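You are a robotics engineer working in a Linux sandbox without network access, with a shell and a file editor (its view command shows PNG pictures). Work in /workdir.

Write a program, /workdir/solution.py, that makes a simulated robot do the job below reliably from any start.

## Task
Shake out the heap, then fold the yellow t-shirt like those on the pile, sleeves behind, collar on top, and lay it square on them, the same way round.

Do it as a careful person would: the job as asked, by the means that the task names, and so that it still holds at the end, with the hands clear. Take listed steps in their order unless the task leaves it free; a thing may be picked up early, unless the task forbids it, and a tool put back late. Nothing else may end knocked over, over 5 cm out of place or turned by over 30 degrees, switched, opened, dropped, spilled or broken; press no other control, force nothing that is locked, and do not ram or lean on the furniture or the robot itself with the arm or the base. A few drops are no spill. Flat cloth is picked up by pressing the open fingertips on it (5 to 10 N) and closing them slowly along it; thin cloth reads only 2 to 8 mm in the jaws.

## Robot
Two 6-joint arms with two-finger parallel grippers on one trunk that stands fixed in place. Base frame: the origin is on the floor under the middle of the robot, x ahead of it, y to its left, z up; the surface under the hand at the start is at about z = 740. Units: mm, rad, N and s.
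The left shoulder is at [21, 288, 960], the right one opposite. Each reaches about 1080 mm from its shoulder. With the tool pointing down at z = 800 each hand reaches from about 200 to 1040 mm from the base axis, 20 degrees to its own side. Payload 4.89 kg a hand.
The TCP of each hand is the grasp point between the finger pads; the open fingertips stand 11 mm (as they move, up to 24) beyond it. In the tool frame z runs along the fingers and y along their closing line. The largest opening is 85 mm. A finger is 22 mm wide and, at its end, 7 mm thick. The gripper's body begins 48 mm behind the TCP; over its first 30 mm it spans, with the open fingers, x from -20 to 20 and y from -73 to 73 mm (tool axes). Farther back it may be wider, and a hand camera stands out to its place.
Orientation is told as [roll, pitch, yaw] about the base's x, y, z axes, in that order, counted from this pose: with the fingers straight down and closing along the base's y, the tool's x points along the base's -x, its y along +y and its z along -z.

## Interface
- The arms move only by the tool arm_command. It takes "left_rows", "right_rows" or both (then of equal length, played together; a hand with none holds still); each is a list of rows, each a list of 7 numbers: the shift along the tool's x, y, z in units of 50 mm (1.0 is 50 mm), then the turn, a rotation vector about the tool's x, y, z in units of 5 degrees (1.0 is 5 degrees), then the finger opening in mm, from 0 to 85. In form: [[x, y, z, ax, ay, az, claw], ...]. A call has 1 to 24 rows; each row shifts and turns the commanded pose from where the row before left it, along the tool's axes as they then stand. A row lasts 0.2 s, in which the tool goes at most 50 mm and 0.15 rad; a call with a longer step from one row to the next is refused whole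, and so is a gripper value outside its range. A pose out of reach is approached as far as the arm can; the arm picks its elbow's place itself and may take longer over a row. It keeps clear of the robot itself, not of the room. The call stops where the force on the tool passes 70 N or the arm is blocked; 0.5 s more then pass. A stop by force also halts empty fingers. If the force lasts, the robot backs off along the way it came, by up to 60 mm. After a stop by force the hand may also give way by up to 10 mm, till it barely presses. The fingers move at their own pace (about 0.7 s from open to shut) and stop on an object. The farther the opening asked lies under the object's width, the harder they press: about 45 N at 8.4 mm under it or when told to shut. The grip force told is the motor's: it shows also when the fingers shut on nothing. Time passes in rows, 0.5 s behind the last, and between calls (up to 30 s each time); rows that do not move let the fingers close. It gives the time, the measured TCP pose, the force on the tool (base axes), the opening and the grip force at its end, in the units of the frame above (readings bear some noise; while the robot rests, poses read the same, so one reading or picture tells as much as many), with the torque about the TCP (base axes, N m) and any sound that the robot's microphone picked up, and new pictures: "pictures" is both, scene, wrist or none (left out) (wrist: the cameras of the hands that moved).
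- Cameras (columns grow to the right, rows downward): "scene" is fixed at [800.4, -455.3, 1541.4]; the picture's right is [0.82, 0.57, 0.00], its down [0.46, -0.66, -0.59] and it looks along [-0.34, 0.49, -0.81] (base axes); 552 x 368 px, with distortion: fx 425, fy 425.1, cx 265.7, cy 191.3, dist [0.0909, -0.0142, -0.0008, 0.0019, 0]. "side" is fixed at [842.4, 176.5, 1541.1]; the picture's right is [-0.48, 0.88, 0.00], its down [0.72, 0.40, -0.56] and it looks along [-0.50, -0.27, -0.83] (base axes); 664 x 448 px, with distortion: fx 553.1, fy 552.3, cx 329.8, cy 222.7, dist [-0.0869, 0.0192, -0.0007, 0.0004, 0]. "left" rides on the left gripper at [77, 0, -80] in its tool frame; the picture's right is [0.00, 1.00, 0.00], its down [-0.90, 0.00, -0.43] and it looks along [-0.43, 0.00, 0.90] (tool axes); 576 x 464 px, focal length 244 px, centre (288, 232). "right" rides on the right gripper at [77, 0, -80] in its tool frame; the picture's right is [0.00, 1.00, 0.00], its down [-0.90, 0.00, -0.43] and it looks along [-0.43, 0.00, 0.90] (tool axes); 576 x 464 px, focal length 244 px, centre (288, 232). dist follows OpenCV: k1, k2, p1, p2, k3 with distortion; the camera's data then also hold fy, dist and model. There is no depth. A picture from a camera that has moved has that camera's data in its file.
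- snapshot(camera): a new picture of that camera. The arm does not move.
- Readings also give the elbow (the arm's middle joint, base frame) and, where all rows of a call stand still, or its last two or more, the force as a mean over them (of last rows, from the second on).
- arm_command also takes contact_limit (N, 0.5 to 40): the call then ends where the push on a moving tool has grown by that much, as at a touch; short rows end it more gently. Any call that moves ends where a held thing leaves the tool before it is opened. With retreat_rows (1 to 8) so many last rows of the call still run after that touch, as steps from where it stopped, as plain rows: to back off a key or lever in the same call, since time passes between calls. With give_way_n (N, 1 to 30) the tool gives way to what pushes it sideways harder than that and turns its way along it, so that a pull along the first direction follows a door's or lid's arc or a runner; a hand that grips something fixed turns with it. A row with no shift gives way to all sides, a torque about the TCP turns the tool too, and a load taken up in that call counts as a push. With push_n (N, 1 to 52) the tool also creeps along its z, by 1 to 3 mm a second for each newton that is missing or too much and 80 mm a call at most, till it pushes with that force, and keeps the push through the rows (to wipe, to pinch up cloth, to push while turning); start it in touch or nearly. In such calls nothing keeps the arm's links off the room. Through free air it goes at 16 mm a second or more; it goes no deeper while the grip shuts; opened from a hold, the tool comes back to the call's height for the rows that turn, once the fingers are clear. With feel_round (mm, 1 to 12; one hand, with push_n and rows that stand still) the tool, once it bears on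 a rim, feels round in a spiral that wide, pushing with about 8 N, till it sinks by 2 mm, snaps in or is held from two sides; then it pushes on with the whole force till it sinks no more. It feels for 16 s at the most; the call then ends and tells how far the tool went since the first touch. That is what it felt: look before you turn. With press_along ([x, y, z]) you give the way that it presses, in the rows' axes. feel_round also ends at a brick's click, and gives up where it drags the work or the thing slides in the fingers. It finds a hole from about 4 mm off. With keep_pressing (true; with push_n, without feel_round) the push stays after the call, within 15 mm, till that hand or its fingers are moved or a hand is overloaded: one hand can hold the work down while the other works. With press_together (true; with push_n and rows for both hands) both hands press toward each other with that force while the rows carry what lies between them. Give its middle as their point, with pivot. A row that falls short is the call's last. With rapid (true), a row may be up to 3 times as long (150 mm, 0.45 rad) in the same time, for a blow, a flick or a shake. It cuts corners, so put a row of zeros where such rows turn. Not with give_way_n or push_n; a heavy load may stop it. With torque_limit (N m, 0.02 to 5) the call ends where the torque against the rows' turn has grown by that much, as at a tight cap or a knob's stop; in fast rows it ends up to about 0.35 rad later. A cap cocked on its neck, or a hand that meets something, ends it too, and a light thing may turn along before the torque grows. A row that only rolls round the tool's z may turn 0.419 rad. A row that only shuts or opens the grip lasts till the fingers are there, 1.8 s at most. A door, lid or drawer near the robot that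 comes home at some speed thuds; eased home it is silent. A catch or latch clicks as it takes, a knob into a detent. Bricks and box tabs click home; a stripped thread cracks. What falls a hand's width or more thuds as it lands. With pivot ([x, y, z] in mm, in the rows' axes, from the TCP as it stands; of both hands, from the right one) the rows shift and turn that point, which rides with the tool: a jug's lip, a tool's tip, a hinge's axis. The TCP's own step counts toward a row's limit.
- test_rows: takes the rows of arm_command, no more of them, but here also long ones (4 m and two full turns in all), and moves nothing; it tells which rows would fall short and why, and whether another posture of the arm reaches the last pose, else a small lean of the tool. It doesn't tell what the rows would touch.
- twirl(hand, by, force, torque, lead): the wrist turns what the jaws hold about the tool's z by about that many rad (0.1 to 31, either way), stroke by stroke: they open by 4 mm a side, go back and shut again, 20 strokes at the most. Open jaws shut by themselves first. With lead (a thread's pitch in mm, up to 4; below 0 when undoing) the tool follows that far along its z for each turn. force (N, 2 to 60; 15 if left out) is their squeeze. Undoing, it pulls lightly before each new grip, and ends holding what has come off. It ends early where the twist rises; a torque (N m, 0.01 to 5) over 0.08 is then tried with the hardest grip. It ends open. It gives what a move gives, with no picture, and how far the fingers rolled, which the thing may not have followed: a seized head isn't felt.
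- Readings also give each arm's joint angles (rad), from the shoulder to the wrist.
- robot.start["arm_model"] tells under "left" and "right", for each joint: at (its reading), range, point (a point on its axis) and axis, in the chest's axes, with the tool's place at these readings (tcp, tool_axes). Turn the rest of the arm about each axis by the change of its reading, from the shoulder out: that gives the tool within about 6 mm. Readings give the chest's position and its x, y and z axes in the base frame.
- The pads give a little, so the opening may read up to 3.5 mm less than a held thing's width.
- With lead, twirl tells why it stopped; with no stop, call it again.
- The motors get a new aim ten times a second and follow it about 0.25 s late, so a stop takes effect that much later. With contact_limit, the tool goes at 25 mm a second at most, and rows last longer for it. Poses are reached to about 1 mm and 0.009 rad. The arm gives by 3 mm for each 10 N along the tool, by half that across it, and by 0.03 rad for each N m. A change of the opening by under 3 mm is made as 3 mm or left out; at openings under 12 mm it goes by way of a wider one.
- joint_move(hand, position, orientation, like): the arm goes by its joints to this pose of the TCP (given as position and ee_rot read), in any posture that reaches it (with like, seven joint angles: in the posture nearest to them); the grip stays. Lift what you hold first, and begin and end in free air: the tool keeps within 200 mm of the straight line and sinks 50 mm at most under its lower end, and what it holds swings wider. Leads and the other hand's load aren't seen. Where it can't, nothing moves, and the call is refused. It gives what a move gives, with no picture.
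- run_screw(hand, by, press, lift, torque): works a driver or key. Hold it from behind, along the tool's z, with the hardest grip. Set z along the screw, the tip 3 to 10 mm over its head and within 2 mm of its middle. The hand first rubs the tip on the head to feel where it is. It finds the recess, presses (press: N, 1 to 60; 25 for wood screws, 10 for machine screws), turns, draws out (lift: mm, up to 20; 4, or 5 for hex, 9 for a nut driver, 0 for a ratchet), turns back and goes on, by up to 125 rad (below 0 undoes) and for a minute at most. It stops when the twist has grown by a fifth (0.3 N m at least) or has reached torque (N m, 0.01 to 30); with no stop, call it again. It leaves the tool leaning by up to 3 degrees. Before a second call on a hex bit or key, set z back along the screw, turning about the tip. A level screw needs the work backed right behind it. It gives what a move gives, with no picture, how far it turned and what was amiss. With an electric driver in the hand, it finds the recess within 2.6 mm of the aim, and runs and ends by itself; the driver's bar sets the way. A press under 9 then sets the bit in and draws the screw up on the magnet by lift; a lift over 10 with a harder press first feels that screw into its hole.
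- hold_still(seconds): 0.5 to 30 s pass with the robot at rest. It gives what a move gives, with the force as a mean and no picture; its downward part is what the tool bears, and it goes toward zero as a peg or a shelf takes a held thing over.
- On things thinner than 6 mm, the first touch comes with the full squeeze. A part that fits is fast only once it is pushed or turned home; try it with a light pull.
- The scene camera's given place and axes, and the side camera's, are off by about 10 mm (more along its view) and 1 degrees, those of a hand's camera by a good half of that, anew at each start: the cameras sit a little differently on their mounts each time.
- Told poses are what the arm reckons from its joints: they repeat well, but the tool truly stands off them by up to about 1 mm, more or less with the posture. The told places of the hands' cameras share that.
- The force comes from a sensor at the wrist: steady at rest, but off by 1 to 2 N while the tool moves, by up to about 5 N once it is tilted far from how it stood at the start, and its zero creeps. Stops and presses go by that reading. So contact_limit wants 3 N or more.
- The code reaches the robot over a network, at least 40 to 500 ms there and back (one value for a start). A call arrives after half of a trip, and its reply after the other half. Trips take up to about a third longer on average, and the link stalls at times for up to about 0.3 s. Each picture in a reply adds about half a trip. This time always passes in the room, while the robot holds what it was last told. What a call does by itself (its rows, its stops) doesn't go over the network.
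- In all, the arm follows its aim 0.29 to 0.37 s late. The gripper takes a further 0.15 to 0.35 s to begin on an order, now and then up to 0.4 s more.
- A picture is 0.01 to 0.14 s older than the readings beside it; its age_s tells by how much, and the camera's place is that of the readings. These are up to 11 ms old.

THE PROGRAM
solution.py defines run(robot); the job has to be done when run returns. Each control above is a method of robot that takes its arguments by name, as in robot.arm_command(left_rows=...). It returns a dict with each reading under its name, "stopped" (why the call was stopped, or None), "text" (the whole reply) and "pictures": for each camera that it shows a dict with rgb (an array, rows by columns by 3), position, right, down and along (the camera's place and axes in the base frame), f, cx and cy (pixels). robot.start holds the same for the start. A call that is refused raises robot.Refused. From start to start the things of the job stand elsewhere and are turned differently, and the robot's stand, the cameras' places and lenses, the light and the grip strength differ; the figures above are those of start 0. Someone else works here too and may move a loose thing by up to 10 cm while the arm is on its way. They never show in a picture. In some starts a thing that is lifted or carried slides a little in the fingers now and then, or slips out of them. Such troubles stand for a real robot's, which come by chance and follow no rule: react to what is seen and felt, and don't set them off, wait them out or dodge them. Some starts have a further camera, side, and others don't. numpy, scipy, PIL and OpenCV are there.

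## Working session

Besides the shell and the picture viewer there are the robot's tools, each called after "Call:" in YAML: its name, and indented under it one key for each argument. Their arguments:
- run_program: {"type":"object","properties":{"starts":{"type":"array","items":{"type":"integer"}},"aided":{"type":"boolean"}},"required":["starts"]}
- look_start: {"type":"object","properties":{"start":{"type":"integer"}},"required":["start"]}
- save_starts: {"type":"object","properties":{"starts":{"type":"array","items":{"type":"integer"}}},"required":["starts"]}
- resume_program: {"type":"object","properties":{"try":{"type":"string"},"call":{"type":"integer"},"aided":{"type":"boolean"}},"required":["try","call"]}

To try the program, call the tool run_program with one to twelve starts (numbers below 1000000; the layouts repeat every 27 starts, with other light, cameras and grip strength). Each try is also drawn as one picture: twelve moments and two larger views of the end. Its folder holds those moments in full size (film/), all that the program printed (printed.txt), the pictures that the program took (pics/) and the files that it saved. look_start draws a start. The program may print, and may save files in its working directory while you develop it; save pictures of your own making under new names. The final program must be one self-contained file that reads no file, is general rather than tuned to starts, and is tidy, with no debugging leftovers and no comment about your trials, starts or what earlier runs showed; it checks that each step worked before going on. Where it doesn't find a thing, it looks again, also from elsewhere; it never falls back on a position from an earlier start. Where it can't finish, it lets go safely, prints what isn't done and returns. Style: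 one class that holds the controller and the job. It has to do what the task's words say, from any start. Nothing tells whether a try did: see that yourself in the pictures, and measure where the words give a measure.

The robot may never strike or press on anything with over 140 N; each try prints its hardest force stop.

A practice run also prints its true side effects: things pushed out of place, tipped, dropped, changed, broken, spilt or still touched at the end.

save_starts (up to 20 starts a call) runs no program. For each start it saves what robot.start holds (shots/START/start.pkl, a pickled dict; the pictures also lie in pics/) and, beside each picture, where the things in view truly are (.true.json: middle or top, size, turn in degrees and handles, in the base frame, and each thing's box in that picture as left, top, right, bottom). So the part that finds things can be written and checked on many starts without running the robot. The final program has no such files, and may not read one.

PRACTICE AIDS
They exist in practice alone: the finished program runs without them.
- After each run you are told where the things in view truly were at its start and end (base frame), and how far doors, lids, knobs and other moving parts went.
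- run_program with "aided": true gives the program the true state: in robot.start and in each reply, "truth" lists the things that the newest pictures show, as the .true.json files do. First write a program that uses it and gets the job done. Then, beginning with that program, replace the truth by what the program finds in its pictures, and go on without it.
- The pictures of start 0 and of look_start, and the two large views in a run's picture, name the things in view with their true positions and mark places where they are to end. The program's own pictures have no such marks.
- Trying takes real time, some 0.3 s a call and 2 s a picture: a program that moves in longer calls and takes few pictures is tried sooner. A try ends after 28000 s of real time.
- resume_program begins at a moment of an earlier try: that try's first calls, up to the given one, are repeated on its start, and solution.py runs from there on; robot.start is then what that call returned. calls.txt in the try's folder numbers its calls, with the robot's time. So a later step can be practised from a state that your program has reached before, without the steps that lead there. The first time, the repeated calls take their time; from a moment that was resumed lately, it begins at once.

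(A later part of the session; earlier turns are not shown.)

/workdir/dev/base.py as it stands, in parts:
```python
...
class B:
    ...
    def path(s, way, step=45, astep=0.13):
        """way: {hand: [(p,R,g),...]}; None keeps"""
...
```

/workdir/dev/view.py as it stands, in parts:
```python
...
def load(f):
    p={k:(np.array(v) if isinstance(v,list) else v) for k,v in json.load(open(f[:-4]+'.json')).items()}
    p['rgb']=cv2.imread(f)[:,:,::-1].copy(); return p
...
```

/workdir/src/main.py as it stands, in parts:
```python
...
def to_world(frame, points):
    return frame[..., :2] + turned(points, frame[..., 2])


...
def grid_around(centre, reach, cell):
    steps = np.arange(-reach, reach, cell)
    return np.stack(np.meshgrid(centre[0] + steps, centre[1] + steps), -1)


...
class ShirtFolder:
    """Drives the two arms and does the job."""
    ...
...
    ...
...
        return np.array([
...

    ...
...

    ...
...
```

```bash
        return np.c_[base + way[:, :1] * direction(way[:, 1]), way[:, 2:4],
                     turned(way[:, 4:6], way[:, 1]), np.full(len(way), end[6])]

    def travel(self, goals):
        """Take the empty hands to these poses, by turns if need be. A hand with no goal parks."""
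        now, goal = dict(self.pose), {**PARK, **{hand: pose[:7] for hand, pose in goals.items()}}
        routes = [[now, goal]]
        routes += [[now, {**now, hand: goal[hand]}, goal] for hand in HANDS]
        routes += [[now, {**now, first: PARK[first]}, PARK, {**PARK, second: goal[second]}, goal]
                   for first in HANDS for second in HANDS]
        best = (-np.inf, None)
        for route in routes:
            legs = [{hand: self.swing(hand, a[hand], b[hand]) for hand in HANDS}
                    for a, b in zip(route, route[1:])]
            margin = min(self.margin(leg) for leg in legs)
            if margin > best[0] + 2:
                best = (margin, legs)
            if margin > 0:
                break
        for leg in best[1]:
            size = max(length((way[-1] - self.pose[hand])[:6] * (1, 1, 1, 250, 250, 250))
                       for hand, way in leg.items())
            every = 1 if size > 700 else 2 if size > 300 else 4
            self.glide({hand: way[every - 1::every] for hand, way in leg.items()}, 90, 0.35,
                       rapid=True)

    def pinch(self, plan):
        """Go to the plan's first stations and pinch up the cloth at its second ones."""
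        self.travel({hand: track[0] for hand, track in plan.items()})
        self.glide({hand: track[[0, 1]] for hand, track in plan.items()})
        rows = {hand: np.tile(self.pose[hand], (4, 1)) for hand in plan}
        for path in rows.values():
            path[-1, 6] = 0
        self.command(rows, push_n=7)
        self.read_poses()
        for hand in plan:
            self.pose[hand][2] -= 2
        if all(self.holds(hand) for hand in plan):
            return True
        self.glide({hand: [np.r_[self.pose[hand][:6], JAW]] for hand in plan})
        self.glide({hand: track[:1] for hand, track in plan.items()})
        return False

    def set_down(self, plan, step=35):
        """Carry the cloth through the plan; its last two stations wipe the held edge flat."""
        self.glide({hand: track[:-2] for hand, track in plan.items()}, step)
        held = all(self.holds(hand) for hand in plan)
        self.glide({hand: [np.r_[track[-3, :6], track[-2, 6]]] for hand, track in plan.items()})
        self.glide({hand: track[-2:-1] for hand, track in plan.items()}, 15)
        self.glide({hand: track[-1:] for hand, track in plan.items()})
        return held

    def let_go(self):
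        """Lower whatever is held, open the hands and lift them clear."""
        self.read_poses()
        for opening, height in ((None, CRUISE), (JAW, None), (JAW, CRUISE)):
            ways = {}
            for hand in HANDS:
                pose = self.pose[hand].copy()
                if opening is None and self.holds(hand):
                    pose[2] = min(pose[2], TABLE + height)
                elif opening and height:
                    pose[2] = max(pose[2], TABLE + height)
                elif opening:
                    pose[6] = max(pose[6], opening)
                ways[hand] = [pose]
            try:
                self.command({hand: path[:24]
                              for hand, path in self.in_rows(ways, 30, 0.14).items()})
            except (RuntimeError, self.robot.Refused) as trouble:
                print('While letting go:', trouble)

    # ------------------------------------------------------------------ planning

    def postures(self, hand, track):
        """The ways that a hand may lean at each station, cheapest first, or None."""
        track = track.copy()
        outward = heading(track[0, :2] - BASE[hand][:2])
        track[:, 3] += outward + wrap(track[0, 3] - outward) - track[0, 3]
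        rolls = (abs(LEANS[:, 1]) < 1e-6) & (length(LEANS) < 0.7)
        station, lean = np.nonzero((track[:, 7:] > PRESSED) | rolls)
        poses = track[station, :7]
        poses[:, 4:6] += turned(LEANS[lean], poses[:, 3])
        margins, balls = self.arm(hand, poses)
        costs = (length(LEANS[lean]) / np.maximum(track[station, 7], 0.35)) ** 2
        costs += np.maximum(0, 1 - margins / 25)
        usable = (margins > 0) & (length(poses[:, 4:6]) < 1.2)
        choices = []
        for index in range(len(track)):
            found = np.flatnonzero(usable & (station == index))
            if not len(found):
                return None
            found = found[np.argsort(costs[found])[:16]]
            choices.append((costs[found], poses[found], balls[found]))
        return choices

    def pair_up(self, choices):
        """The cheapest postures, station by station, that keep the arms apart."""
        total, poses = 0, []
        for station in zip(*choices):
            costs, picks = station[0][0], [0] * len(station)
            if len(station) == 2:
                (own, _, balls), (other, _, others) = station
                costs = own[:1] + other[:1]
                if self.gaps(balls[:1], others[:1])[0, 0] < 30:
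                    gaps = self.gaps(balls, others)
                    costs = own[:, None] + other + np.maximum(0, 1 - gaps / 30)
                    costs[gaps < 4] = np.inf
                    picks = np.unravel_index(costs.argmin(), costs.shape)
            total += costs.min()
            if total == np.inf:
                return np.inf, None
            poses.append([choice[1][pick] for choice, pick in zip(station, picks)])
        return total, np.array(poses).transpose(1, 0, 2)

    def arrange(self, tracks, turns=2, hands=None):
        """Share tracks out to the hands, each turned as suits it best: (cost, plan)."""
        best = (np.inf, None)
        for order in [hands] if hands else itertools.permutations(HANDS, len(tracks)):
            options = []
            for hand, track in zip(order, tracks):
                found = []
                for turn in np.arange(turns) * 2 * np.pi / turns:
                    choices = self.postures(hand, track + np.eye(8)[3] * turn)
                    if choices:
                        extra = 1.5 * np.sin(turn) ** 2
                        found.append((sum(c[0][0] for c in choices) + extra, extra, choices))
                options.append(sorted(found, key=lambda option: option[0])[:3])
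                if not found:
                    break
            for option in itertools.product(*options):
                least, extra, choices = zip(*option)
                if sum(least) < best[0]:
                    cost, poses = self.pair_up(choices)
                    if cost + sum(extra) < best[0]:
                        best = (cost + sum(extra), dict(zip(order, poses)))
        return best

    @staticmethod
    def track(start, way, stations):
        """A track along `way`; each station is (distance, height, lean, opening, freedom)."""
        distance, height, lean, opening, freedom = np.array(stations, float).T
        return np.c_[start + np.outer(distance, way), TABLE + height,
                     np.full(len(height), heading(np.array(way)) + np.pi / 2),
                     -np.outer(lean, way), opening, freedom]

    @staticmethod
    def placed(frame, tracks):
        tracks = np.array(tracks)
        tracks[..., :2] = to_world(frame, tracks[..., :2])
        tracks[..., 3] += frame[2]
        tracks[..., 4:6] = turned(tracks[..., 4:6], frame[2])
        return tracks

    @staticmethod
    def pick_up(floor=0, opening=JAW):
        return [(0, CRUISE, 0, opening, PRESSED), (0, floor + 5, 0, opening, PRESSED)]

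    @staticmethod
    def put_down(distance, floor=0, opening=22):
        return [(distance, floor + 11, LAND_LEAN, 0, LANDING),
                (distance + SWEEP[0], floor + SWEEP[1], SWEEP[2], opening, LANDING),
                (distance + SWEEP[0], floor + CRUISE, SWEEP[2], opening, FREE)]

    def fold_track(self, start, way, distance, floor):
        """Take an edge over an arc and put it down that far along `way`."""
        arc = [(distance * along, floor * along + distance * up, LAND_LEAN * along, 0, FREE)
               for along, up in ((0.12, 0.25), (0.5, 0.4), (0.85, 0.28))]
        return self.track(start, way, self.pick_up() + arc + self.put_down(distance, floor))

    def side_fold(self, side, hem_corner, cuff):
        """Tracks in the shirt's frame that fold one side and its sleeve onto the back."""
        crease = self.pile['size'][1] / 2 - 5
        return [self.fold_track(point, (0, -side), 2 * (side * point[1] - crease) - JAW / 2 - 12,
                                floor) for point, floor in ((hem_corner, 4), (cuff, 10))]

    def hem_fold(self, grips, shirt_length):
        """Tracks in the shirt's frame that bring the hem up to the collar."""
        crease = shirt_length - self.pile['size'][0] + 8
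        return [self.fold_track(grip, (1, 0), 2 * (crease - grip[0]) - JAW / 2 - 34, 18)
                for grip in grips]

    def lay_tracks(self, offsets, drop):
        """Tracks in the frame of the held edge that lay hanging cloth out behind the hands."""
        stations = [(-drop - 20, drop, 0, 0, FREE), (90 - drop, drop + 30, 0, 0, FREE),
                    (-drop / 2, drop * 0.46, 0.1, 0, FREE), (-70, 48, LAND_LEAN, 0, FREE)]
        return np.array([self.track((0, offset), (-1, 0), stations + self.put_down(-15))
                         for offset in offsets])

    def lifted(self, grips, onward, spin):
        """Put before `onward` the stations that pinch at `grips` and turn by `spin` on the way."""
        start, end = grips[:, :2].mean(0), onward[:, 0, :2].mean(0)
        tracks = []
        for grip, rest in zip(grips, onward):
            way = direction(grip[2])
            rise = rest[0, 2] - TABLE
            track = self.track(grip[:2], way, self.pick_up(*grip[3:]) + [
                (0, max(rise * up, grip[3] + 90), 0, 0, FREE) for up in (0.3, 0.8, 1, 1)])
            for station, part in zip(track[2:], (0, 0.25, 0.5, 0.75)):
                station[:2] = start + (end - start) * part
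                station[:2] += turned(grip[:2] - start, spin * part)
                station[3] += spin * part
            rest = rest.copy()
            rest[:, 3] = track[0, 3] + spin
            tracks.append(np.vstack([track, rest]))
        return np.array(tracks)

    def carry_packet(self, frame, floor, flip, goal, goal_floor):
        """Plan how one hand takes the folded shirt by its fold and draws it into place."""
        grip = np.array([np.r_[to_world(frame, (PACKET_INSET, 0)), frame[2], floor + 16,
                               PACKET_JAW]])
        size, spin = self.pile['size'][0], wrap(goal[2] + np.pi * flip - frame[2])
        held = PACKET_INSET + PACKET_JAW / 2 - 12
        best = (np.inf, None)
        for run_up, extra in ((40, 0), (-20, 3)):
            stations = [(-size - run_up, goal_floor + size + 20, 0, 0, FREE),
                        (-size - run_up, goal_floor + size - 45, 0, 0, LANDING),
                        (-size / 2, goal_floor + size * 0.45, 0.2, 0, LANDING),
                        (-held - 40, goal_floor + 40, LAND_LEAN, 0, LANDING)]
            stations += self.put_down(-held, goal_floor + 12, 36)
            onward = self.placed(goal, [self.track((0, 0), (-1, 0), stations)])
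            for turn in (spin, spin - np.sign(spin) * 2 * np.pi)[:1 + int(abs(spin) > 1.5)]:
                cost, plan = self.arrange(self.lifted(grip, onward, turn))
                if cost + extra < best[0]:
                    best = (cost + extra, plan)
        return best

    def folding_cost(self, frame, bound=np.inf):
        """How awkward it is to fold a shirt that lies flat in this frame and to stack it."""
        cost = 0
        for tracks in self.nominal_folds():
            cost += self.arrange(self.placed(frame, tracks)[:, [1, 5, 6]])[0]
            if cost >= bound:
                return np.inf
        fold = np.r_[to_world(frame, (LENGTH - self.pile['size'][0], 0)), frame[2]]
        return cost + self.carry_packet(fold, 0, True, self.pile['frame'],
                                        self.pile['top'] - TABLE)[0] / 2

    def nominal_folds(self):
        folds = [self.side_fold(side, (15, side * HALF_WIDTH), CUFF * (1, side)) for side in (1, -1)]
        return np.array(folds + [self.hem_fold([(0, 62), (0, -62)], LENGTH)])

    @staticmethod
    def strain(frames, tracks, orders):
        """A rough measure, for each frame, of how far from easy reach these tracks lie."""
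        points = to_world(frames[:, None, None], tracks[..., :2])
        return np.min([sum((((length(points[:, k] - BASE[hand][:2]) - 620) / 240) ** 4).mean(1)
                           for k, hand in enumerate(order)) for order in orders], 0)

    def plan_lay(self, grips, flips, by_hem):
        """Choose where to lay the shirt out, so that the steps after that are in reach too."""
        turns = 2 if by_hem else 8
        cost, pinch = self.arrange([self.track(grip[:2], direction(grip[2]), self.pick_up())
                                    for grip in grips], turns)
        if pinch is None:
            return None
        hands, span = tuple(pinch), length(grips[0, :2] - grips[-1, :2])
        grips = grips.copy()
        grips[:, 2] = [track[0, 3] - np.pi / 2 for track in pinch.values()]
        offsets = np.array([0.5, -0.5] if len(grips) == 2 else [0]) * (span if by_hem else 420)
        drop = LENGTH + 25 if by_hem else 410
        if by_hem:
            outline, later = dotted(FLAT_OUTLINE, 90), self.nominal_folds()[:, :, [1, 5]]
        else:
            outline = dotted([[(0, 210), (330, 170), (330, -170), (0, -210), (0, 210)]], 90)
            later = np.array([[self.track((290, side * 140), (-1, 0), self.pick_up())
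                               for side in (1, -1)]])
        frames = np.stack(np.meshgrid(np.arange(250, 1100, 30), np.arange(-700, 800, 30),
                                      np.arange(24) * np.pi / 12), -1).reshape(-1, 3)
        frames = frames[self.from_edges(frames[:, :2]) > 40]
        points = to_world(frames[:, None], outline)
        room = np.minimum(self.from_edges(points), self.from_pile(points) - 30).min(1)
        frames, cramped = frames[room > 10], np.maximum(0, 1 - room[room > 10] / 60) * 4
        rank = cramped + sum(self.strain(frames, tracks, (HANDS, HANDS[::-1])) for tracks in later)
        lays = [self.lay_tracks(offsets * (-1 if flip else 1), drop) for flip in flips]
        ranks = np.array([rank + self.strain(frames, lay[:, [0, 4]], [hands]) for lay in lays])
        ranks += self.random.uniform(0, 1, ranks.shape)
        best, found = (np.inf, None), 0
        for flat in np.argsort(ranks, axis=None)[:400]:
            which, index = np.unravel_index(flat, ranks.shape)
            frame = frames[index]
            onward = self.placed(frame, lays[which])
            line = heading(onward[0, 0, :2] - onward[-1, 0, :2])
            spin = wrap(line - heading(grips[0, :2] - grips[-1, :2]))
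            tracks = self.lifted(grips, onward, spin)
            cost, plan = self.arrange(tracks, 2, hands)
            cost = cost / 2 + cramped[index]
            if cost < best[0] and by_hem:
                cost += self.folding_cost(frame, best[0] - cost)
            elif cost < best[0]:
                cost += 2 * self.arrange(self.placed(frame, later[0]))[0]
            if cost < best[0]:
                best = (cost, dict(plan=plan, tracks=tracks, frame=frame, cost=cost))
            found += best[1] is not None
            if found > (60 if by_hem else 25):
                break
        return best[1]

    # ------------------------------------------------------------------ seeing

    def picture(self, hand):
        """A picture from a hand's camera, white-balanced, with the fingers blanked out."""
        shot = self.robot.snapshot(camera=hand)
        self.state = shot if hand + '_position' in shot else self.state
        return self.view(hand, shot['pictures'][hand])

    @staticmethod
    def view(hand, picture):
        colour = picture['rgb'].astype(np.float32)
        clear = cv2.fillPoly(np.ones(colour.shape[:2], np.uint8), [FINGERS_IN_PICTURE], 0)
        top = colour.max(2)
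        pale = colour[(clear > 0) & (colour.min(2) > 0.78 * top) & (top > 110) & (top < 250)]
        if len(pale) > 500:
            colour /= np.median(pale / pale.mean(1, keepdims=True), 0)
        colour[clear == 0] = np.nan
        return dict(hand=hand, colour=colour, clear=clear, focal=picture['f'],
                    grey=cv2.cvtColor(picture['rgb'], cv2.COLOR_RGB2GRAY),
                    middle=np.array([picture['cx'], picture['cy']]),
                    position=np.array(picture['position'], float),
                    axes=np.c_[picture['right'], picture['down'], picture['along']])

    @staticmethod
    def mounted(view, mount):
        """The camera's place and axes once the error of its mount is taken out."""
        return (view['position'] + view['axes'] @ mount[:3] * 5,
                view['axes'] @ Rotation.from_rotvec(mount[3:] * 0.008).as_matrix())

    def pixels(self, view, points, height):
        position, axes = self.mounted(view, self.mounts[view['hand']])
        rays = (np.insert(points, 2, height, axis=-1) - position) @ axes
        depth = np.maximum(rays[..., 2:], 1)
        return (rays[..., :2] / depth * view['focal'] + view['middle']).clip(-9999, 9999)

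    def from_above(self, views, grid, height):
        """What each view shows on a level grid; NaN where it cannot see."""
        return np.array([
            cv2.remap(view['colour'], self.pixels(view, grid, height).astype(np.float32), None,
                      cv2.INTER_LINEAR, borderValue=(np.nan,) * 3) for view in views])

    @staticmethod
    def hue_and_strength(colour):
        hsv = cv2.cvtColor(np.nan_to_num(colour).astype(np.float32) / 255, cv2.COLOR_RGB2HSV)
        return hsv[..., 0], hsv[..., 1] * (hsv[..., 2] > 0.12)

    def calibrate(self, views):
        """Find how the hand cameras sit, from features that several views share."""
        sift, features = cv2.SIFT_create(500, contrastThreshold=0.015), []
        for view in views:
            spots, descriptors = sift.detectAndCompute(view['grey'], view['clear'])
            rays = (np.array([spot.pt for spot in spots]) + 0.25 - view['middle']) / view['focal']
            rays = np.c_[rays, np.ones(len(rays))]
            features.append((rays / length(rays)[:, None], descriptors))
        matches = np.array([
            (i, j, *features[i][0][a.queryIdx], *features[j][0][a.trainIdx])
            for i, j in itertools.combinations(range(len(views)), 2)
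            for a, b in cv2.BFMatcher().knnMatch(features[i][1], features[j][1], 2)
            if a.distance < 0.72 * b.distance])
        first, second = matches[:, :2].astype(int).T

        def misses(mounts):
            mounts = dict(zip(HANDS, mounts.reshape(2, 6)))
            places, axes = map(np.array, zip(*[self.mounted(v, mounts[v['hand']]) for v in views]))
            a = np.einsum('nij,nj->ni', axes[first], matches[:, 2:5])
            b = np.einsum('nij,nj->ni', axes[second], matches[:, 5:])
            base = places[second] - places[first]
            scale = np.hypot(length(np.cross(base, a)), length(np.cross(base, b)))
            return views[0]['focal'] * (base * np.cross(a, b)).sum(1) / scale

        mounts = np.zeros(12)
        for limit, scale in ((14, 2), (3, 0.7), (1.5, 0.5)):
            keep = abs(misses(mounts)) < limit
            mounts = least_squares(lambda m: np.r_[misses(m)[keep], 0.5 * m], mounts,
                                   loss='cauchy', f_scale=scale).x
        self.mounts = dict(zip(HANDS, mounts.reshape(2, 6)))

    def find_table(self, grid, layers, inside):
        """Fit a rectangle to the edges that all views see in the same place at table height."""
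        light = np.log(layers.mean(3) + 10)
        fall = np.stack([np.nan_to_num(np.nanmedian(np.roll(light, 1, k) - np.roll(light, -1, k), 0))
                         for k in (2, 1)], -1)
        edge = length(fall) > 0.04
        points, weights = grid[edge] - inside, np.minimum(length(fall[edge]) / 0.12, 1)
        normals = fall[edge] / length(fall[edge])[:, None]

        def votes(angle, allowed=True):
            use = (normals @ direction(angle) > 0.94) & allowed
            counts = np.histogram(points[use] @ direction(angle), np.arange(40, 1600, 5),
                                  weights=weights[use])[0]
            return np.convolve(counts, np.ones(3), 'same')

        quarters = np.arange(4) * np.pi / 2
        angles = quarters + max(np.radians(np.arange(0, 90, 0.5)),
                                key=lambda a: sum(votes(a + q).max() for q in quarters))
        outward, distance = direction(angles), np.full(4, 1600.0)
        for k in (0, 1, 2, 3) * 2:
            between = (points @ outward[[k - 1, k - 3]].T < distance[[k - 1, k - 3]]).all(1)
            count = votes(angles[k], between)
            distance[k] = 42.5 + 5 * count.argmax() if count.max() > 120 else 1600
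        self.edges = np.c_[outward, distance + outward @ inside]
        shoulders = np.array([BASE[hand][:2] for hand in HANDS])
        self.walls = self.edges[self.edges[:, 2] > (outward @ shoulders.T).max(1) + 260]

    def survey(self, views):
        """Find the table and, roughly, the pile and the heap. Gives the pile's place or None."""
        self.calibrate(views)
        grid = grid_around((700, 0), 1100, 5.0)
        layers = self.from_above(views, grid, TABLE)
        hue, strength = self.hue_and_strength(np.nanmedian(layers, 0))

        def densest(mask):
            share = cv2.blur(mask.astype(np.float32), (36, 36))
            return grid.reshape(-1, 2)[share.argmax()] if share.max() > 0.12 else None

        pile = densest((abs(hue - 210) < 30) & (strength > 0.2))
        if pile is not None:
            self.find_table(grid, layers, pile)
            self.shirt_place = densest((strength > 0.28) & (self.from_edges(grid) > 10)
                                       & (length(grid - pile) > 230))
        return pile

    def look_around(self):
        """Look over the room with both hands until the pile and the heap are found."""
        views = [self.view(hand, self.robot.start['pictures'][hand]) for hand in HANDS]
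        middle = (self.pose['left'][1] + self.pose['right'][1]) / 2
        for shift in (0, -200, 200):
            across = dict(left=min(middle + shift + 220, 450), right=middle + shift - 220)
            across['right'] = min(across['right'], across['left'] - 400)
            for x, z, yaw, lean in ((520, 1156, 0, 0), (560, 1156, 0.87, 0.26),
                                    (560, 1156, -0.87, 0.26), (590, 1000, 0, -0.35)):
                self.travel({hand: np.r_[x, across[hand], z, yaw, lean * direction(yaw), 85]
                             for hand in HANDS})
                self.robot.hold_still(seconds=0.5)
                views += [self.picture(hand) for hand in HANDS]
            pile = self.survey(views)
            if pile is not None and self.shirt_place is not None and self.find_pile(pile):
                return
        raise RuntimeError('the heap and the pile were not both found')

    def look_at(self, place):
        """Two views of this place from above, taken from opposite sides."""
        options = []
        for hand in HANDS:
            away = place - BASE[hand][:2]
            for far in (770, 660, 550):
                spot = BASE[hand][:2] + direction(heading(away)) * np.clip(length(away), 430, far)
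                track = np.array([np.r_[spot - 60 * direction(yaw), TABLE + 370, yaw, 0, 0, 85, 0.3]
                                  for yaw in heading(away) + np.array([-1, 1]) * np.pi / 2])
                cost, plan = self.arrange([track], 1, (hand,))
                options.append((cost + length(spot - place) / 50 + length(away) / 1000, plan))
        plan = min(options, key=lambda option: option[0])[1]
        if plan is None:
            raise RuntimeError('there is no room to look from')
        (hand, poses), = plan.items()
        views = []
        for pose in sorted(poses, key=lambda pose: abs(pose[3] - self.pose[hand][3])):
            self.travel({hand: pose})
            self.state = self.robot.hold_still(seconds=0.5)
            self.read_poses()
            views.append(self.picture(hand))
        return views

    def coloured(self, views, grid, heights, least):
        """Where all views see coloured cloth at all these heights, and the colours at the last."""
        mask = np.ones(grid.shape[:2], bool)
        for height in heights:
            layers = self.from_above(views, grid, height)
            for layer in layers:
                mask &= (self.hue_and_strength(layer)[1] > least) | np.isnan(layer[..., 0])
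        colour = np.nanmean(layers, 0)
        return mask & ~np.isnan(colour[..., 0]), colour

    @staticmethod
    def blob(mask, telling):
        """The piece of the mask that has most of the telling cells, with its holes filled."""
        mask = ndimage.binary_opening(ndimage.binary_closing(mask, iterations=2), iterations=1)
        pieces = ndimage.label(mask)[0]
        counts = np.bincount(pieces[telling & mask], minlength=2)
        return ndimage.binary_fill_holes(pieces == counts.argmax()) if counts.max() > 300 else None

    def find_pile(self, place):
        for _ in range(3):
            pile = self.measure_pile(self.look_at(place), place)
            if pile is None:
                return False
            middle = to_world(pile['frame'], (pile['size'][0] / 2, 0))
            if length(middle - place) < 110:
                self.pile = pile
                return True
            place = middle
        return False

    def measure_pile(self, views, place):
        """The pile's height, size and frame; its collar is at the plain end."""
        grid = grid_around(place, 300, CELL)
        on_table = self.from_edges(grid) > 0

        def footprint(top):
            mask, colour = self.coloured(views, grid, (TABLE + 6, top), 0.13)
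            hue, strength = self.hue_and_strength(colour)
            return self.blob(mask & on_table, abs(hue - 210) < 30), colour, hue

        mask = footprint(TABLE + 30)[0]
        if mask is None:
            return None

        def mismatch(height):
            layers = self.from_above(views, grid[mask][None, ::5], height)
            tints = layers / layers.sum(-1, keepdims=True)
            return np.nanmean(abs(tints[0] - tints[1]))

        top = min(np.arange(TABLE + 10, TABLE + 130, 2), key=mismatch)
        mask, colour, hue = footprint(top - 6)
        if mask is None:
            return None
        middle, sides, angle = cv2.minAreaRect(grid[mask].astype(np.float32))
        angle = np.radians(angle) + (np.pi / 2 if sides[1] > sides[0] else 0)
        plain = grid[mask & (abs(hue - 210) < 25)].mean(0) - middle
        angle += np.pi * (plain @ direction(angle) < 0)
        cells = turned(grid[mask], -angle)
        low, high = np.percentile(cells, 2, axis=0), np.percentile(cells, 98, axis=0)
        low, high = low - (high - low) / 48, high + (high - low) / 48
        frame = np.r_[turned((low[0], (low[1] + high[1]) / 2), angle), angle]
        return dict(frame=frame, size=high - low, top=top, views=views)

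    def measure_shirt(self, views, place):
        """The shirt's shape on the table, or None."""
        grid = grid_around(place, 440, CELL)
        mask, colour = self.coloured(views, grid, (TABLE + 3,), 0.24)
        hue, _ = self.hue_and_strength(colour)
        yellow = abs(hue - 54) < 12
        mask &= (self.from_edges(grid) > 6) | yellow
        mask = self.blob(mask & (self.from_pile(grid) > 18), yellow)
        if mask is None:
            return None
        depth = ndimage.distance_transform_edt(mask) - ndimage.distance_transform_edt(~mask)
        return dict(cells=grid[mask], printed=(abs(hue - 54) > 22)[mask], origin=grid[0, 0],
                    depth=ndimage.gaussian_filter(depth, 1) * CELL, colour=colour)

    def find_shirt(self):
        """Look where the shirt should be and, failing that, all round there."""
        places = [self.shirt_place] + [self.shirt_place + 330 * direction(angle)
                                       for angle in np.arange(6) * np.pi / 3]
        for place in places:
            for _ in range(3 * int(self.from_edges(place) > -50)):
                shape = self.measure_shirt(self.look_at(place), place)
                if shape is None:
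                    break
                self.shirt_place = (shape['cells'].min(0) + shape['cells'].max(0)) / 2
                if length(self.shirt_place - place) < 90:
                    return shape
                place = self.shirt_place
        raise RuntimeError('the shirt is not to be seen')

    @staticmethod
    def depth(shape, points):
        """How far these points lie inside the shape."""
        cells = (points - shape['origin']) / CELL
        return ndimage.map_coordinates(shape['depth'], cells.T[::-1], order=1, mode='nearest')

    def fit(self, shape, edges, frame):
        """Move the frame until these edges lie on the outline: (frame, each point's miss)."""
        points, unit = dotted(edges, 10), np.array([1, 1, 1 / 150])
        result = least_squares(
            lambda x: self.depth(shape, to_world(frame + x * unit, points)), np.full(3, 0.5),
            loss='soft_l1', f_scale=3, diff_step=None, max_nfev=40)
        return frame + result.x * unit, abs(result.fun)

    @staticmethod
    def corners(shape):
        hull = cv2.convexHull(shape['cells'].astype(np.float32))
        return cv2.approxPolyDP(hull, 9, True)[:, 0].astype(float)

    @staticmethod
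    def print_share(shape, frame, along, half_width):
        a, u = to_frame(frame, shape['cells']).T
        inside = (a > along[0]) & (a < along[1]) & (abs(u) < half_width)
        return shape['printed'][inside].mean() if inside.any() else 1.0

    def find_hem(self, shape):
        """The frame of a plain, straight edge as wide as the shirt with square corners, or None."""
        best = (6.5, None)
        for a, b in itertools.permutations(self.corners(shape), 2):
            frame = np.r_[(a + b) / 2, heading(b - a) + np.pi / 2]
            if abs(length(b - a) - 2 * HALF_WIDTH) > 50:
                continue
            if to_frame(frame, shape['cells'])[:, 0].min() < -30:
                continue
            frame, misses = self.fit(shape, HEM_EDGES, frame)
            if misses.mean() < best[0] and self.print_share(shape, frame, (5, 50), 140) < 0.05:
                best = (misses.mean(), frame)
        return best[1]

    @staticmethod
    def farthest(cells, way, among):
        """The middle of the cells, among these, that lie farthest that way."""
        cells = cells[among]
        if not len(cells):
            raise RuntimeError('the shirt is not shaped as expected')
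        reach = cells @ (np.array(way) / length(np.array(way)))
        return cells[reach > reach.max() - 3].mean(0)

    def cuffs(self, shape, frame):
        cells = to_frame(frame, shape['cells'])
        return np.array([self.farthest(cells, (0.3, side), cells[:, 0] > 0.55 * cells[:, 0].max())
                         for side in (1, -1)])

    # ------------------------------------------------------------------ the job

    def shake_and_lay(self, lay, stretch):
        """Lift the shirt, draw it taut, shake it and lay it out."""
        plan, hands = lay['plan'], tuple(lay['plan'])
        if not self.pinch(plan):
            return False
        self.glide({hand: plan[hand][2:5 if stretch else 7] for hand in hands})
        if stretch and all(self.holds(hand) for hand in hands):
            plan = self.draw_taut(lay)
        if stretch:
            self.glide({hand: plan[hand][5:7] for hand in hands})
        self.glide({hand: plan[hand][[7, 7, 6, 6] * SHAKES] for hand in hands}, 140, 0.42,
                   rapid=True)
        self.state = self.robot.hold_still(seconds=SETTLE)
        self.shirt_place = to_world(lay['frame'], (190, 0))
        return self.set_down({hand: plan[hand][8:] for hand in hands}, 40)

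    def draw_taut(self, lay):
        """Move the hands apart until the cloth pulls, and give the plan for that width."""
        hands, tracks = tuple(lay['plan']), np.array(list(lay['plan'].values()))
        middles = tracks[..., :2].mean(0)

        def spread(width):
            wide = tracks.copy()
            away = tracks[..., :2] - middles
            wide[:, 4:, :2] = (middles + away / length(away)[..., None] * width / 2)[:, 4:]
            wide = np.dstack([wide, lay['tracks'][..., 7]])
            wide[..., 4:6] = lay['tracks'][..., 4:6]
            return self.arrange(wide, 1, hands)[1]

        start = length(tracks[0, 4, :2] - tracks[1, 4, :2])
        for width in (480, 450, 420, 390, 360):
            plan = spread(width) if width > start else None
            if plan:
                self.glide({hand: plan[hand][4:5] for hand in hands}, 6, 0.02, contact_limit=3)
                break
        width = length(self.pose['left'][:2] - self.pose['right'][:2])
        for slack in (8, 30, 60):
            plan = spread(width - slack)
            if plan:
                return plan
        raise RuntimeError('there is no room to lay the shirt out')

    def hang_by_hem(self, shape, frame):
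        cells = to_frame(frame, shape['cells'])
        grips = []
        for side in (1, -1):
            across = self.farthest(cells, (0, side), cells[:, 0] < 20)[1] - side * 14
            edge = self.farthest(cells, (-1, 0), abs(cells[:, 1] - across) < 10)[0]
            grips.append(np.r_[to_world(frame, (edge + HEM_INSET, across)), frame[2], 0, JAW])
        face_up = self.print_share(shape, frame, (110, 160), 70) > 0.4
        lay = self.plan_lay(np.array(grips), [face_up], True)
        return lay is not None and self.shake_and_lay(lay, False) is not None

    def hang_by_corners(self, shape, pairs):
        """Shake the shirt out by the first of these pairs of corners that both hands reach."""
        middle = shape['cells'].mean(0)
        for points in list(pairs[:6]) + [[point] for point in self.corners(shape)]:
            inward = heading(middle - np.array(points))
            grips = np.c_[points + 5 * direction(inward), inward,
                          np.tile((0, JAW), (len(points), 1))]
            lay = self.plan_lay(grips, [False, True][:len(points)], False)
            if lay:
                return self.shake_and_lay(lay, len(points) == 2)
        raise RuntimeError('the shirt is out of reach')

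    def corner_pairs(self, shape, fresh):
        """Pairs of corners: the farthest apart for a fresh heap, later on neighbouring ones."""
        pairs = [np.array(pair) for pair in itertools.combinations(self.corners(shape), 2)]
        spans = np.array([length(a - b) for a, b in pairs])
        middle = shape['cells'].mean(0)
        merit = np.array([length(pair - middle).sum() for pair in pairs]) + spans
        if not fresh:
            merit += self.random.uniform(0, 120, len(pairs)) - 3 * np.maximum(0, spans - 360)
        return [pairs[k] for k in np.argsort(-merit) if spans[k] > 130]

    def spread_sleeves(self, frame, cuffs):
        tracks = []
        for side, cuff in zip((1, -1), cuffs):
            goal = max(CUFF[1] + 4 - side * cuff[1], 0) - 8
            stations = self.pick_up() + [(0, 25, 0, 0, LANDING), (goal, 25, 0.2, 0, LANDING)]
            track = self.track(cuff - (0, side * 6), (0, side), stations + self.put_down(goal))
            track[3:, 0] = CUFF[0]
            tracks.append(track)
        plan = self.arrange(self.placed(frame, tracks))[1]
        if plan and self.pinch(plan):
            self.glide({hand: track[2:3] for hand, track in plan.items()})
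            self.glide({hand: track[3:4] for hand, track in plan.items()}, 6, 0.03,
                       contact_limit=3)
            for hand, track in plan.items():
                track[4:, :2] += self.pose[hand][:2] - track[3, :2]
            self.set_down({hand: track[4:] for hand, track in plan.items()})

    def body_lies_flat(self, shape, frame):
        frame, misses = self.fit(shape, BODY_EDGES, frame)
        cells = to_frame(frame, shape['cells'])
        top = self.farthest(cells, (1, 0), abs(cells[:, 1]) < 90)
        return (misses.mean() < 5 and top[0] > LENGTH - 22 and shape['printed'].mean() < 0.02)

    def sleeves_lie_flat(self, shape, frame):
        shoulders = self.depth(shape, to_world(frame, [SHOULDER, SHOULDER * (1, -1)]))
        return abs(self.cuffs(shape, frame)[:, 1]).min() > CUFF[1] - 22 and shoulders.min() > -14

    def shake_out(self):
        """Shake the shirt out until it lies flat on its front: (shape, frame)."""
        shaken = hem_rounds = sleeve_rounds = 0
        for _ in range(12):
            shape = self.find_shirt()
            frame = self.find_hem(shape)
            if frame is not None and shaken and self.body_lies_flat(shape, frame):
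                frame = self.fit(shape, BODY_EDGES, frame)[0]
                cuffs = self.cuffs(shape, frame)
                if self.folding_cost(frame) < np.inf and abs(cuffs[:, 1]).min() > HALF_WIDTH + 18:
                    if sleeve_rounds or self.sleeves_lie_flat(shape, frame):
                        return shape, frame
                    sleeve_rounds += 1
                    self.spread_sleeves(frame, cuffs)
                    continue
            sleeve_rounds = 0
            if frame is not None and hem_rounds < 3 and self.hang_by_hem(shape, frame):
                hem_rounds += 1
            else:
                pairs = self.corner_pairs(shape, not shaken)
                if frame is not None:
                    pairs.insert(0, to_world(frame, self.cuffs(shape, frame)))
                self.hang_by_corners(shape, pairs)
                hem_rounds = 0
            shaken += 1
        raise RuntimeError('the shirt would not lie flat')

    def fold(self, frame, tracks):
        plan = self.arrange(self.placed(frame, tracks))[1]
        if plan is None:
            raise RuntimeError('a fold is out of reach')
        if not self.pinch(plan):
            return False
        self.set_down({hand: track[2:] for hand, track in plan.items()})
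        return True

    def fold_sides(self, shape, frame):
        half = self.pile['size'][1] / 2
        reach = {1: HALF_WIDTH + 2, -1: HALF_WIDTH + 2}
        for side, index in ((1, 0), (-1, 1)):
            for _ in range(3):
                cells = to_frame(frame, shape['cells'])
                edge = self.farthest(cells, (0, side), abs(cells[:, 0] - 18) < 10)[1]
                cuff = self.cuffs(shape, frame)[index] - (4, side * 10)
                done = self.fold(frame, self.side_fold(side, (18, edge), cuff))
                if done:
                    reach[side] = half
                shape = self.find_shirt()
                edges = [[(200, reach[1]), (0, reach[1]), (0, -reach[-1]), (200, -reach[-1])]]
                if done and side == 1:
                    edges = [[(0, 60), (0, -reach[-1]), (200, -reach[-1])]]
                frame = self.fit(shape, edges, frame)[0]
                if done:
                    break
            else:
                raise RuntimeError('the side could not be pinched')
        return shape, frame

    def fold_hem(self, shape, frame):
        for _ in range(3):
            cells = to_frame(frame, shape['cells'])
            grips = [(self.farthest(cells, (-1, 0), abs(cells[:, 1] - across) < 10)[0] - 2, across)
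                     for across in (62, -62)]
            done = self.fold(frame, self.hem_fold(grips, cells[:, 0].max()))
            self.shirt_place = to_world(frame, (320 if done else 220, 0))
            shape = self.find_shirt()
            if done:
                half = self.pile['size'][1] / 2
                cells = to_frame(frame, shape['cells'])
                fold = np.r_[to_world(frame, (np.percentile(cells[:, 0], 1), 0)), frame[2]]
                return shape, self.fit(shape, [[(170, half), (0, half), (0, -half), (170, -half)]],
                                       fold)[0]
        raise RuntimeError('the hem could not be pinched')

    def pile_middle(self):
        return to_world(self.pile['frame'], (self.pile['size'][0] / 2, 0))

    def stack(self, frame):
        if not self.find_pile(self.pile_middle()):
            raise RuntimeError('the pile is not to be seen')
        plan = self.carry_packet(frame, 0, True, self.pile['frame'], self.pile['top'] - TABLE)[1]
        if plan is None:
            raise RuntimeError('the pile is out of reach')
        if not self.pinch(plan):
            raise RuntimeError('the folded shirt could not be pinched')
        self.set_down({hand: track[2:] for hand, track in plan.items()}, 30)
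        self.look_at(self.pile_middle())

    def run(self):
        try:
            self.look_around()
            shape, frame = self.fold_sides(*self.shake_out())
            shape, frame = self.fold_hem(shape, frame)
            self.stack(frame)
            self.travel({})
        except (RuntimeError, self.robot.Refused) as trouble:
            print('Not done:', trouble)
            self.let_go()


def run(robot):
    with warnings.catch_warnings():
        warnings.simplefilter('ignore', RuntimeWarning)
        ShirtFolder(robot).run()
E
cat > dev/t_vis.py <<'E'
import sys,glob,pickle,time,warnings; sys.path[:0]=['/workdir/dev','/workdir/src']
warnings.simplefilter('ignore')
from main import *
np.set_printoptions(precision=1,suppress=True,linewidth=200)
class R: pass
lay={}; ims=[]
for f in sorted(glob.glob('runs/009_*/data.pkl')):
    n=int(f.split('start')[1].split('/')[0]); v,seen=pickle.load(open(f,'rb'))
    r=R(); r.start=pickle.load(open(f'shots/{n}/start.pkl','rb')); s=ShirtFolder(r)
    V=[s.view(h,p) for h,p,*_ in v]; t=time.time()
    pile=s.survey(V[:10]); t=time.time()-t
    T=seen.get('folded blue t-shirt')
    P=s.measure_pile(V[12:14] if len(V)>12 else V[2:10],pile); s.pile=P
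    print(n,round(t,1),'heap',s.shirt_place,seen['yellow tie-dyed t-shirt']['centre'],'pile',s.pile_middle(),np.degrees(wrap(P['frame'][2]-np.pi/2)).round(1),P['size'],P['top'],T and (T['centre'],T['yaw'],seen['folded pink t-shirt']['centre']),len(s.walls))
    sh=s.measure_shirt(V[10:12],s.shirt_place); pr=s.corner_pairs(sh,True)[0]; oc=np.array(seen['yellow tie-dyed t-shirt']['own_corners'])[:,:2]
    print('   tips',pr.ravel(),oc[2:].ravel(),cdist(pr,oc[2:]).min(1))
    lay[n]=dict(edges=s.edges,walls=s.walls,pile={k:x for k,x in P.items() if k!='views'},tips=oc[2:],heap=s.shirt_place)
    im=np.nan_to_num(sh['colour']).clip(0,255).astype('u1')[:,:,::-1].copy(); im=cv2.resize(im[140:300,140:300],None,fx=2.5,fy=2.5)
    px=lambda p: tuple((((p-sh['origin'])/2-140)*2.5).astype(int).tolist())
    for c in s.corners(sh): cv2.circle(im,px(c),3,(255,0,0),-1)
    for c in pr: cv2.circle(im,px(c),6,(0,0,255),2)
    for c in oc: cv2.circle(im,px(c),3,(0,255,0),-1)
    ims.append(im)
pickle.dump(lay,open('dev/layouts.pkl','wb'))
cv2.imwrite('tmp/v.jpg',np.vstack([np.hstack(ims[i:i+4]) for i in range(0,12,4)]))
E
python3 dev/t_vis.py
```

```text
0 1.7 heap [665. -60.] [654.0, -61.0, 774.0] pile [ 397.6 -514.6] -104.0 [214.2 179.9] 772.0 ([402.0, -516.0, 771.0], -105.0, [407.0, -520.0, 750.0]) 2
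   tips [ 689. -176.  641.   66.] [ 642.   48.  680. -151.] [26.6 18. ]
13 1.5 heap [530. 400.] [526.0, 395.0, 774.0] pile [340.3 -93.5] -85.3 [211.4 178. ] 772.0 ([345.0, -94.0, 771.0], -85.0, [354.0, -89.0, 750.0]) 2
   tips [488. 514. 584. 290.] [492. 499. 570. 312.] [15.5 26.1]
16 1.5 heap [750.  95.] [760.0, 108.0, 774.0] pile [ 965.6 -470.3] -45.7 [211.8 207.6] 750.0 None 2
   tips [878.  93. 640. 143.] [655. 138. 853.  97.] [25.3 15.8]
19 1.5 heap [810. -85.] [815.0, -88.0, 774.0] pile [ 959.  -513.9] -26.1 [203.3 174.7] 778.0 None 2
   tips [ 716.  -13.  920. -143.] [ 726.  -24.  899. -129.] [14.9 25.2]
2 1.6 heap [560. 485.] [561.0, 484.0, 774.0] pile [991.7 322.7] -1.2 [206.9 201.7] 750.0 None 2
   tips [656. 555. 448. 429.] [464. 434. 636. 539.] [25.6 16.8]
21 1.6 heap [510. 440.] [510.0, 443.0, 774.0] pile [940.2 300.5] 16.3 [212.3 177.3] 774.0 ([937.0, 304.0, 771.0], 15.0, [930.0, 311.0, 750.0]) 2
   tips [574. 544. 426. 352.] [434. 364. 563. 520.] [26.4 14.4]
22 1.5 heap [645.   5.] [648.0, 6.0, 774.0] pile [ 878.6 -419.8] -66.5 [207.1 175.6] 780.0 ([884.0, -417.0, 771.0], -68.0, [886.0, -413.0, 750.0]) 2
   tips [555.  89. 751. -51.] [563.  75. 730. -39.] [16.1 24.2]
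24 1.4 heap [755. -80.] [757.0, -83.0, 774.0] pile [ 533.  -553.5] -93.7 [210.  177.5] 774.0 ([536.0, -553.0, 771.0], -95.0, [543.0, -557.0, 750.0]) 2
   tips [ 861. -142.  661.   -4.] [ 672.  -13.  838. -129.] [26.4 14.2]
26 1.6 heap [830. -10.] [811.0, -11.0, 774.0] pile [ 582.3 -582.7] -75.4 [203.7 170.5] 786.0 ([587.0, -581.0, 771.0], -76.0, [594.0, -573.0, 750.0]) 2
   tips [ 840. -126.  810.  114.] [ 805.   98.  830. -103.] [25.1 16.8]
6 1.5 heap [765.  25.] [767.0, 39.0, 774.0] pile [ 942.7 -505.3] -48.9 [214.  209.7] 750.0 None 2
   tips [887.  31. 647.  71.] [660.  64. 860.  33.] [27.1 14.8]
8 1.5 heap [685. 110.] [692.0, 108.0, 774.0] pile [ 811.3 -359. ] -12.1 [214.9 181.4] 768.0 ([812.0, -353.0, 771.0], -13.0, [815.0, -350.0, 750.0]) 2
   tips [807. 140. 565. 102.] [583.  98. 783. 132.] [25.3 18.4]
9 1.6 heap [485. 490.] [484.0, 485.0, 774.0] pile [963.7 304.4] 7.4 [207.6 199.5] 750.0 None 2
   tips [593. 534. 361. 460.] [378. 458. 570. 523.] [25.5 17.1]
```

View /workdir/tmp/v.jpg

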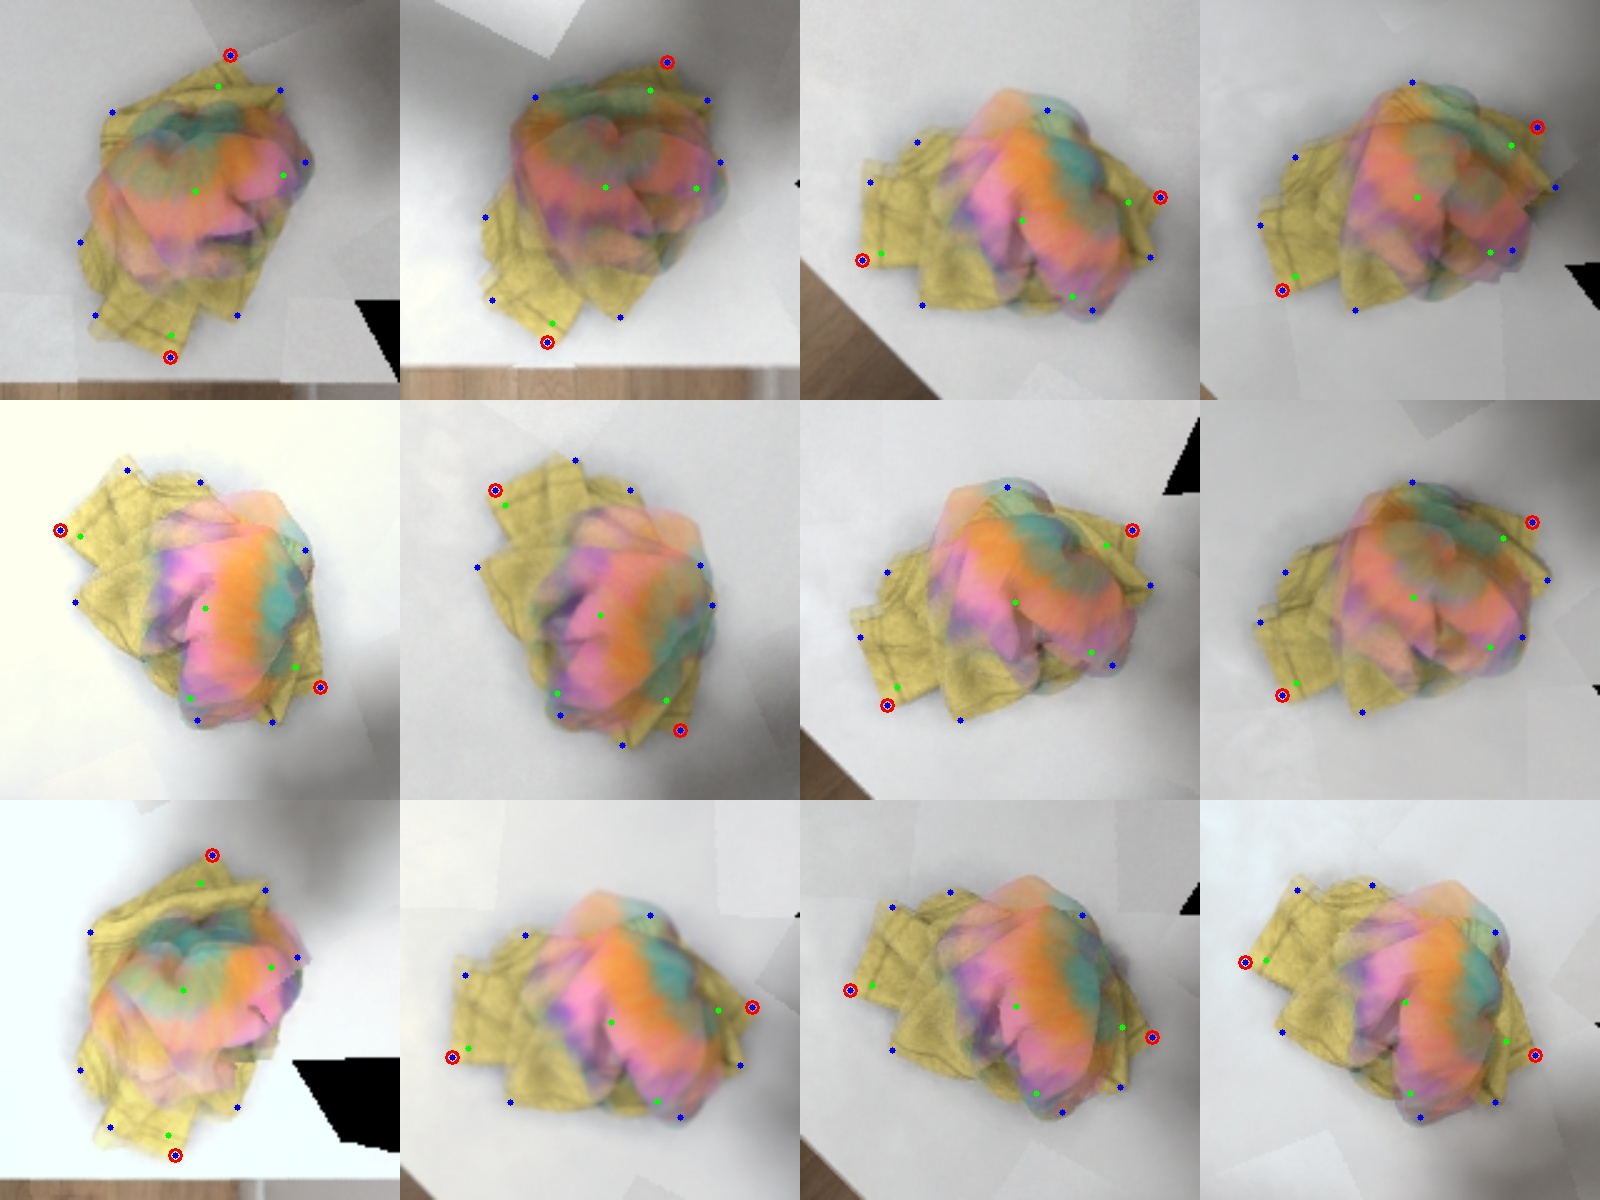

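```bash
cd /workdir; cat > tmp/a.py <<'E'
import sys,glob,pickle,time,warnings; sys.path[:0]=['/workdir/dev','/workdir/src']
warnings.simplefilter('ignore')
from main import *
class R: pass
ims=[]
for n in (0,8,22,26):
    v,seen=pickle.load(open(f'runs/009_start{n}/data.pkl','rb'))
    r=R(); r.start=pickle.load(open(f'shots/{n}/start.pkl','rb')); s=ShirtFolder(r)
    V=[s.view(h,p) for h,p,*_ in v]; pile=s.survey(V[:10]); T=seen['folded blue t-shirt']
    print(n,s.mounts)
    fr=np.r_[T['centre'][:2],np.radians(T['yaw']+90)]
    g=to_world(fr,grid_around((0,0),160,0.8))
    L=s.from_above(V[12:14],g,778); row=[]
    for l in L:
        im=np.nan_to_num(l).clip(0,255).astype('u1')[:,:,::-1].copy(); cv2.rectangle(im,(200-143,200-118),(200+143,200+118),(0,0,255),1); row.append(im)
    st=s.hue_and_strength(L[0])[1]; row.append(cv2.applyColorMap((st*500).clip(0,255).astype('u1'),cv2.COLORMAP_JET))
    ims.append(np.vstack(row))
cv2.imwrite('tmp/v.jpg',np.hstack(ims))
E
python3 tmp/a.py
```

```text
0 {'left': array([-0.98073173, -0.73894188, -0.32617173,  0.64710137, -0.31945346,
        2.05683364]), 'right': array([ 1.00591683, -0.10664546,  0.55231895,  0.78462943, -0.31606331,
       -0.16312222])}
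8 {'left': array([ 0.05476423,  0.20332553,  1.87816181,  1.08371065, -0.57603498,
        1.4395232 ]), 'right': array([ 0.59926223,  0.36885364, -0.8326332 ,  0.70933702,  0.27156829,
       -1.13498512])}
22 {'left': array([-1.24845445, -0.44359159,  2.22463632,  0.23413078,  0.25177819,
       -0.46789765]), 'right': array([-0.02418964, -0.93031758, -0.36863181,  0.63438683,  0.00677738,
       -0.20259274])}
26 {'left': array([ 0.3152493 ,  1.48035519, -5.37323104,  0.0932948 ,  0.1560283 ,
       -0.60343911]), 'right': array([-0.05210977,  0.24896483,  0.06318713,  0.8121883 , -1.65522946,
        0.93016453])}
```

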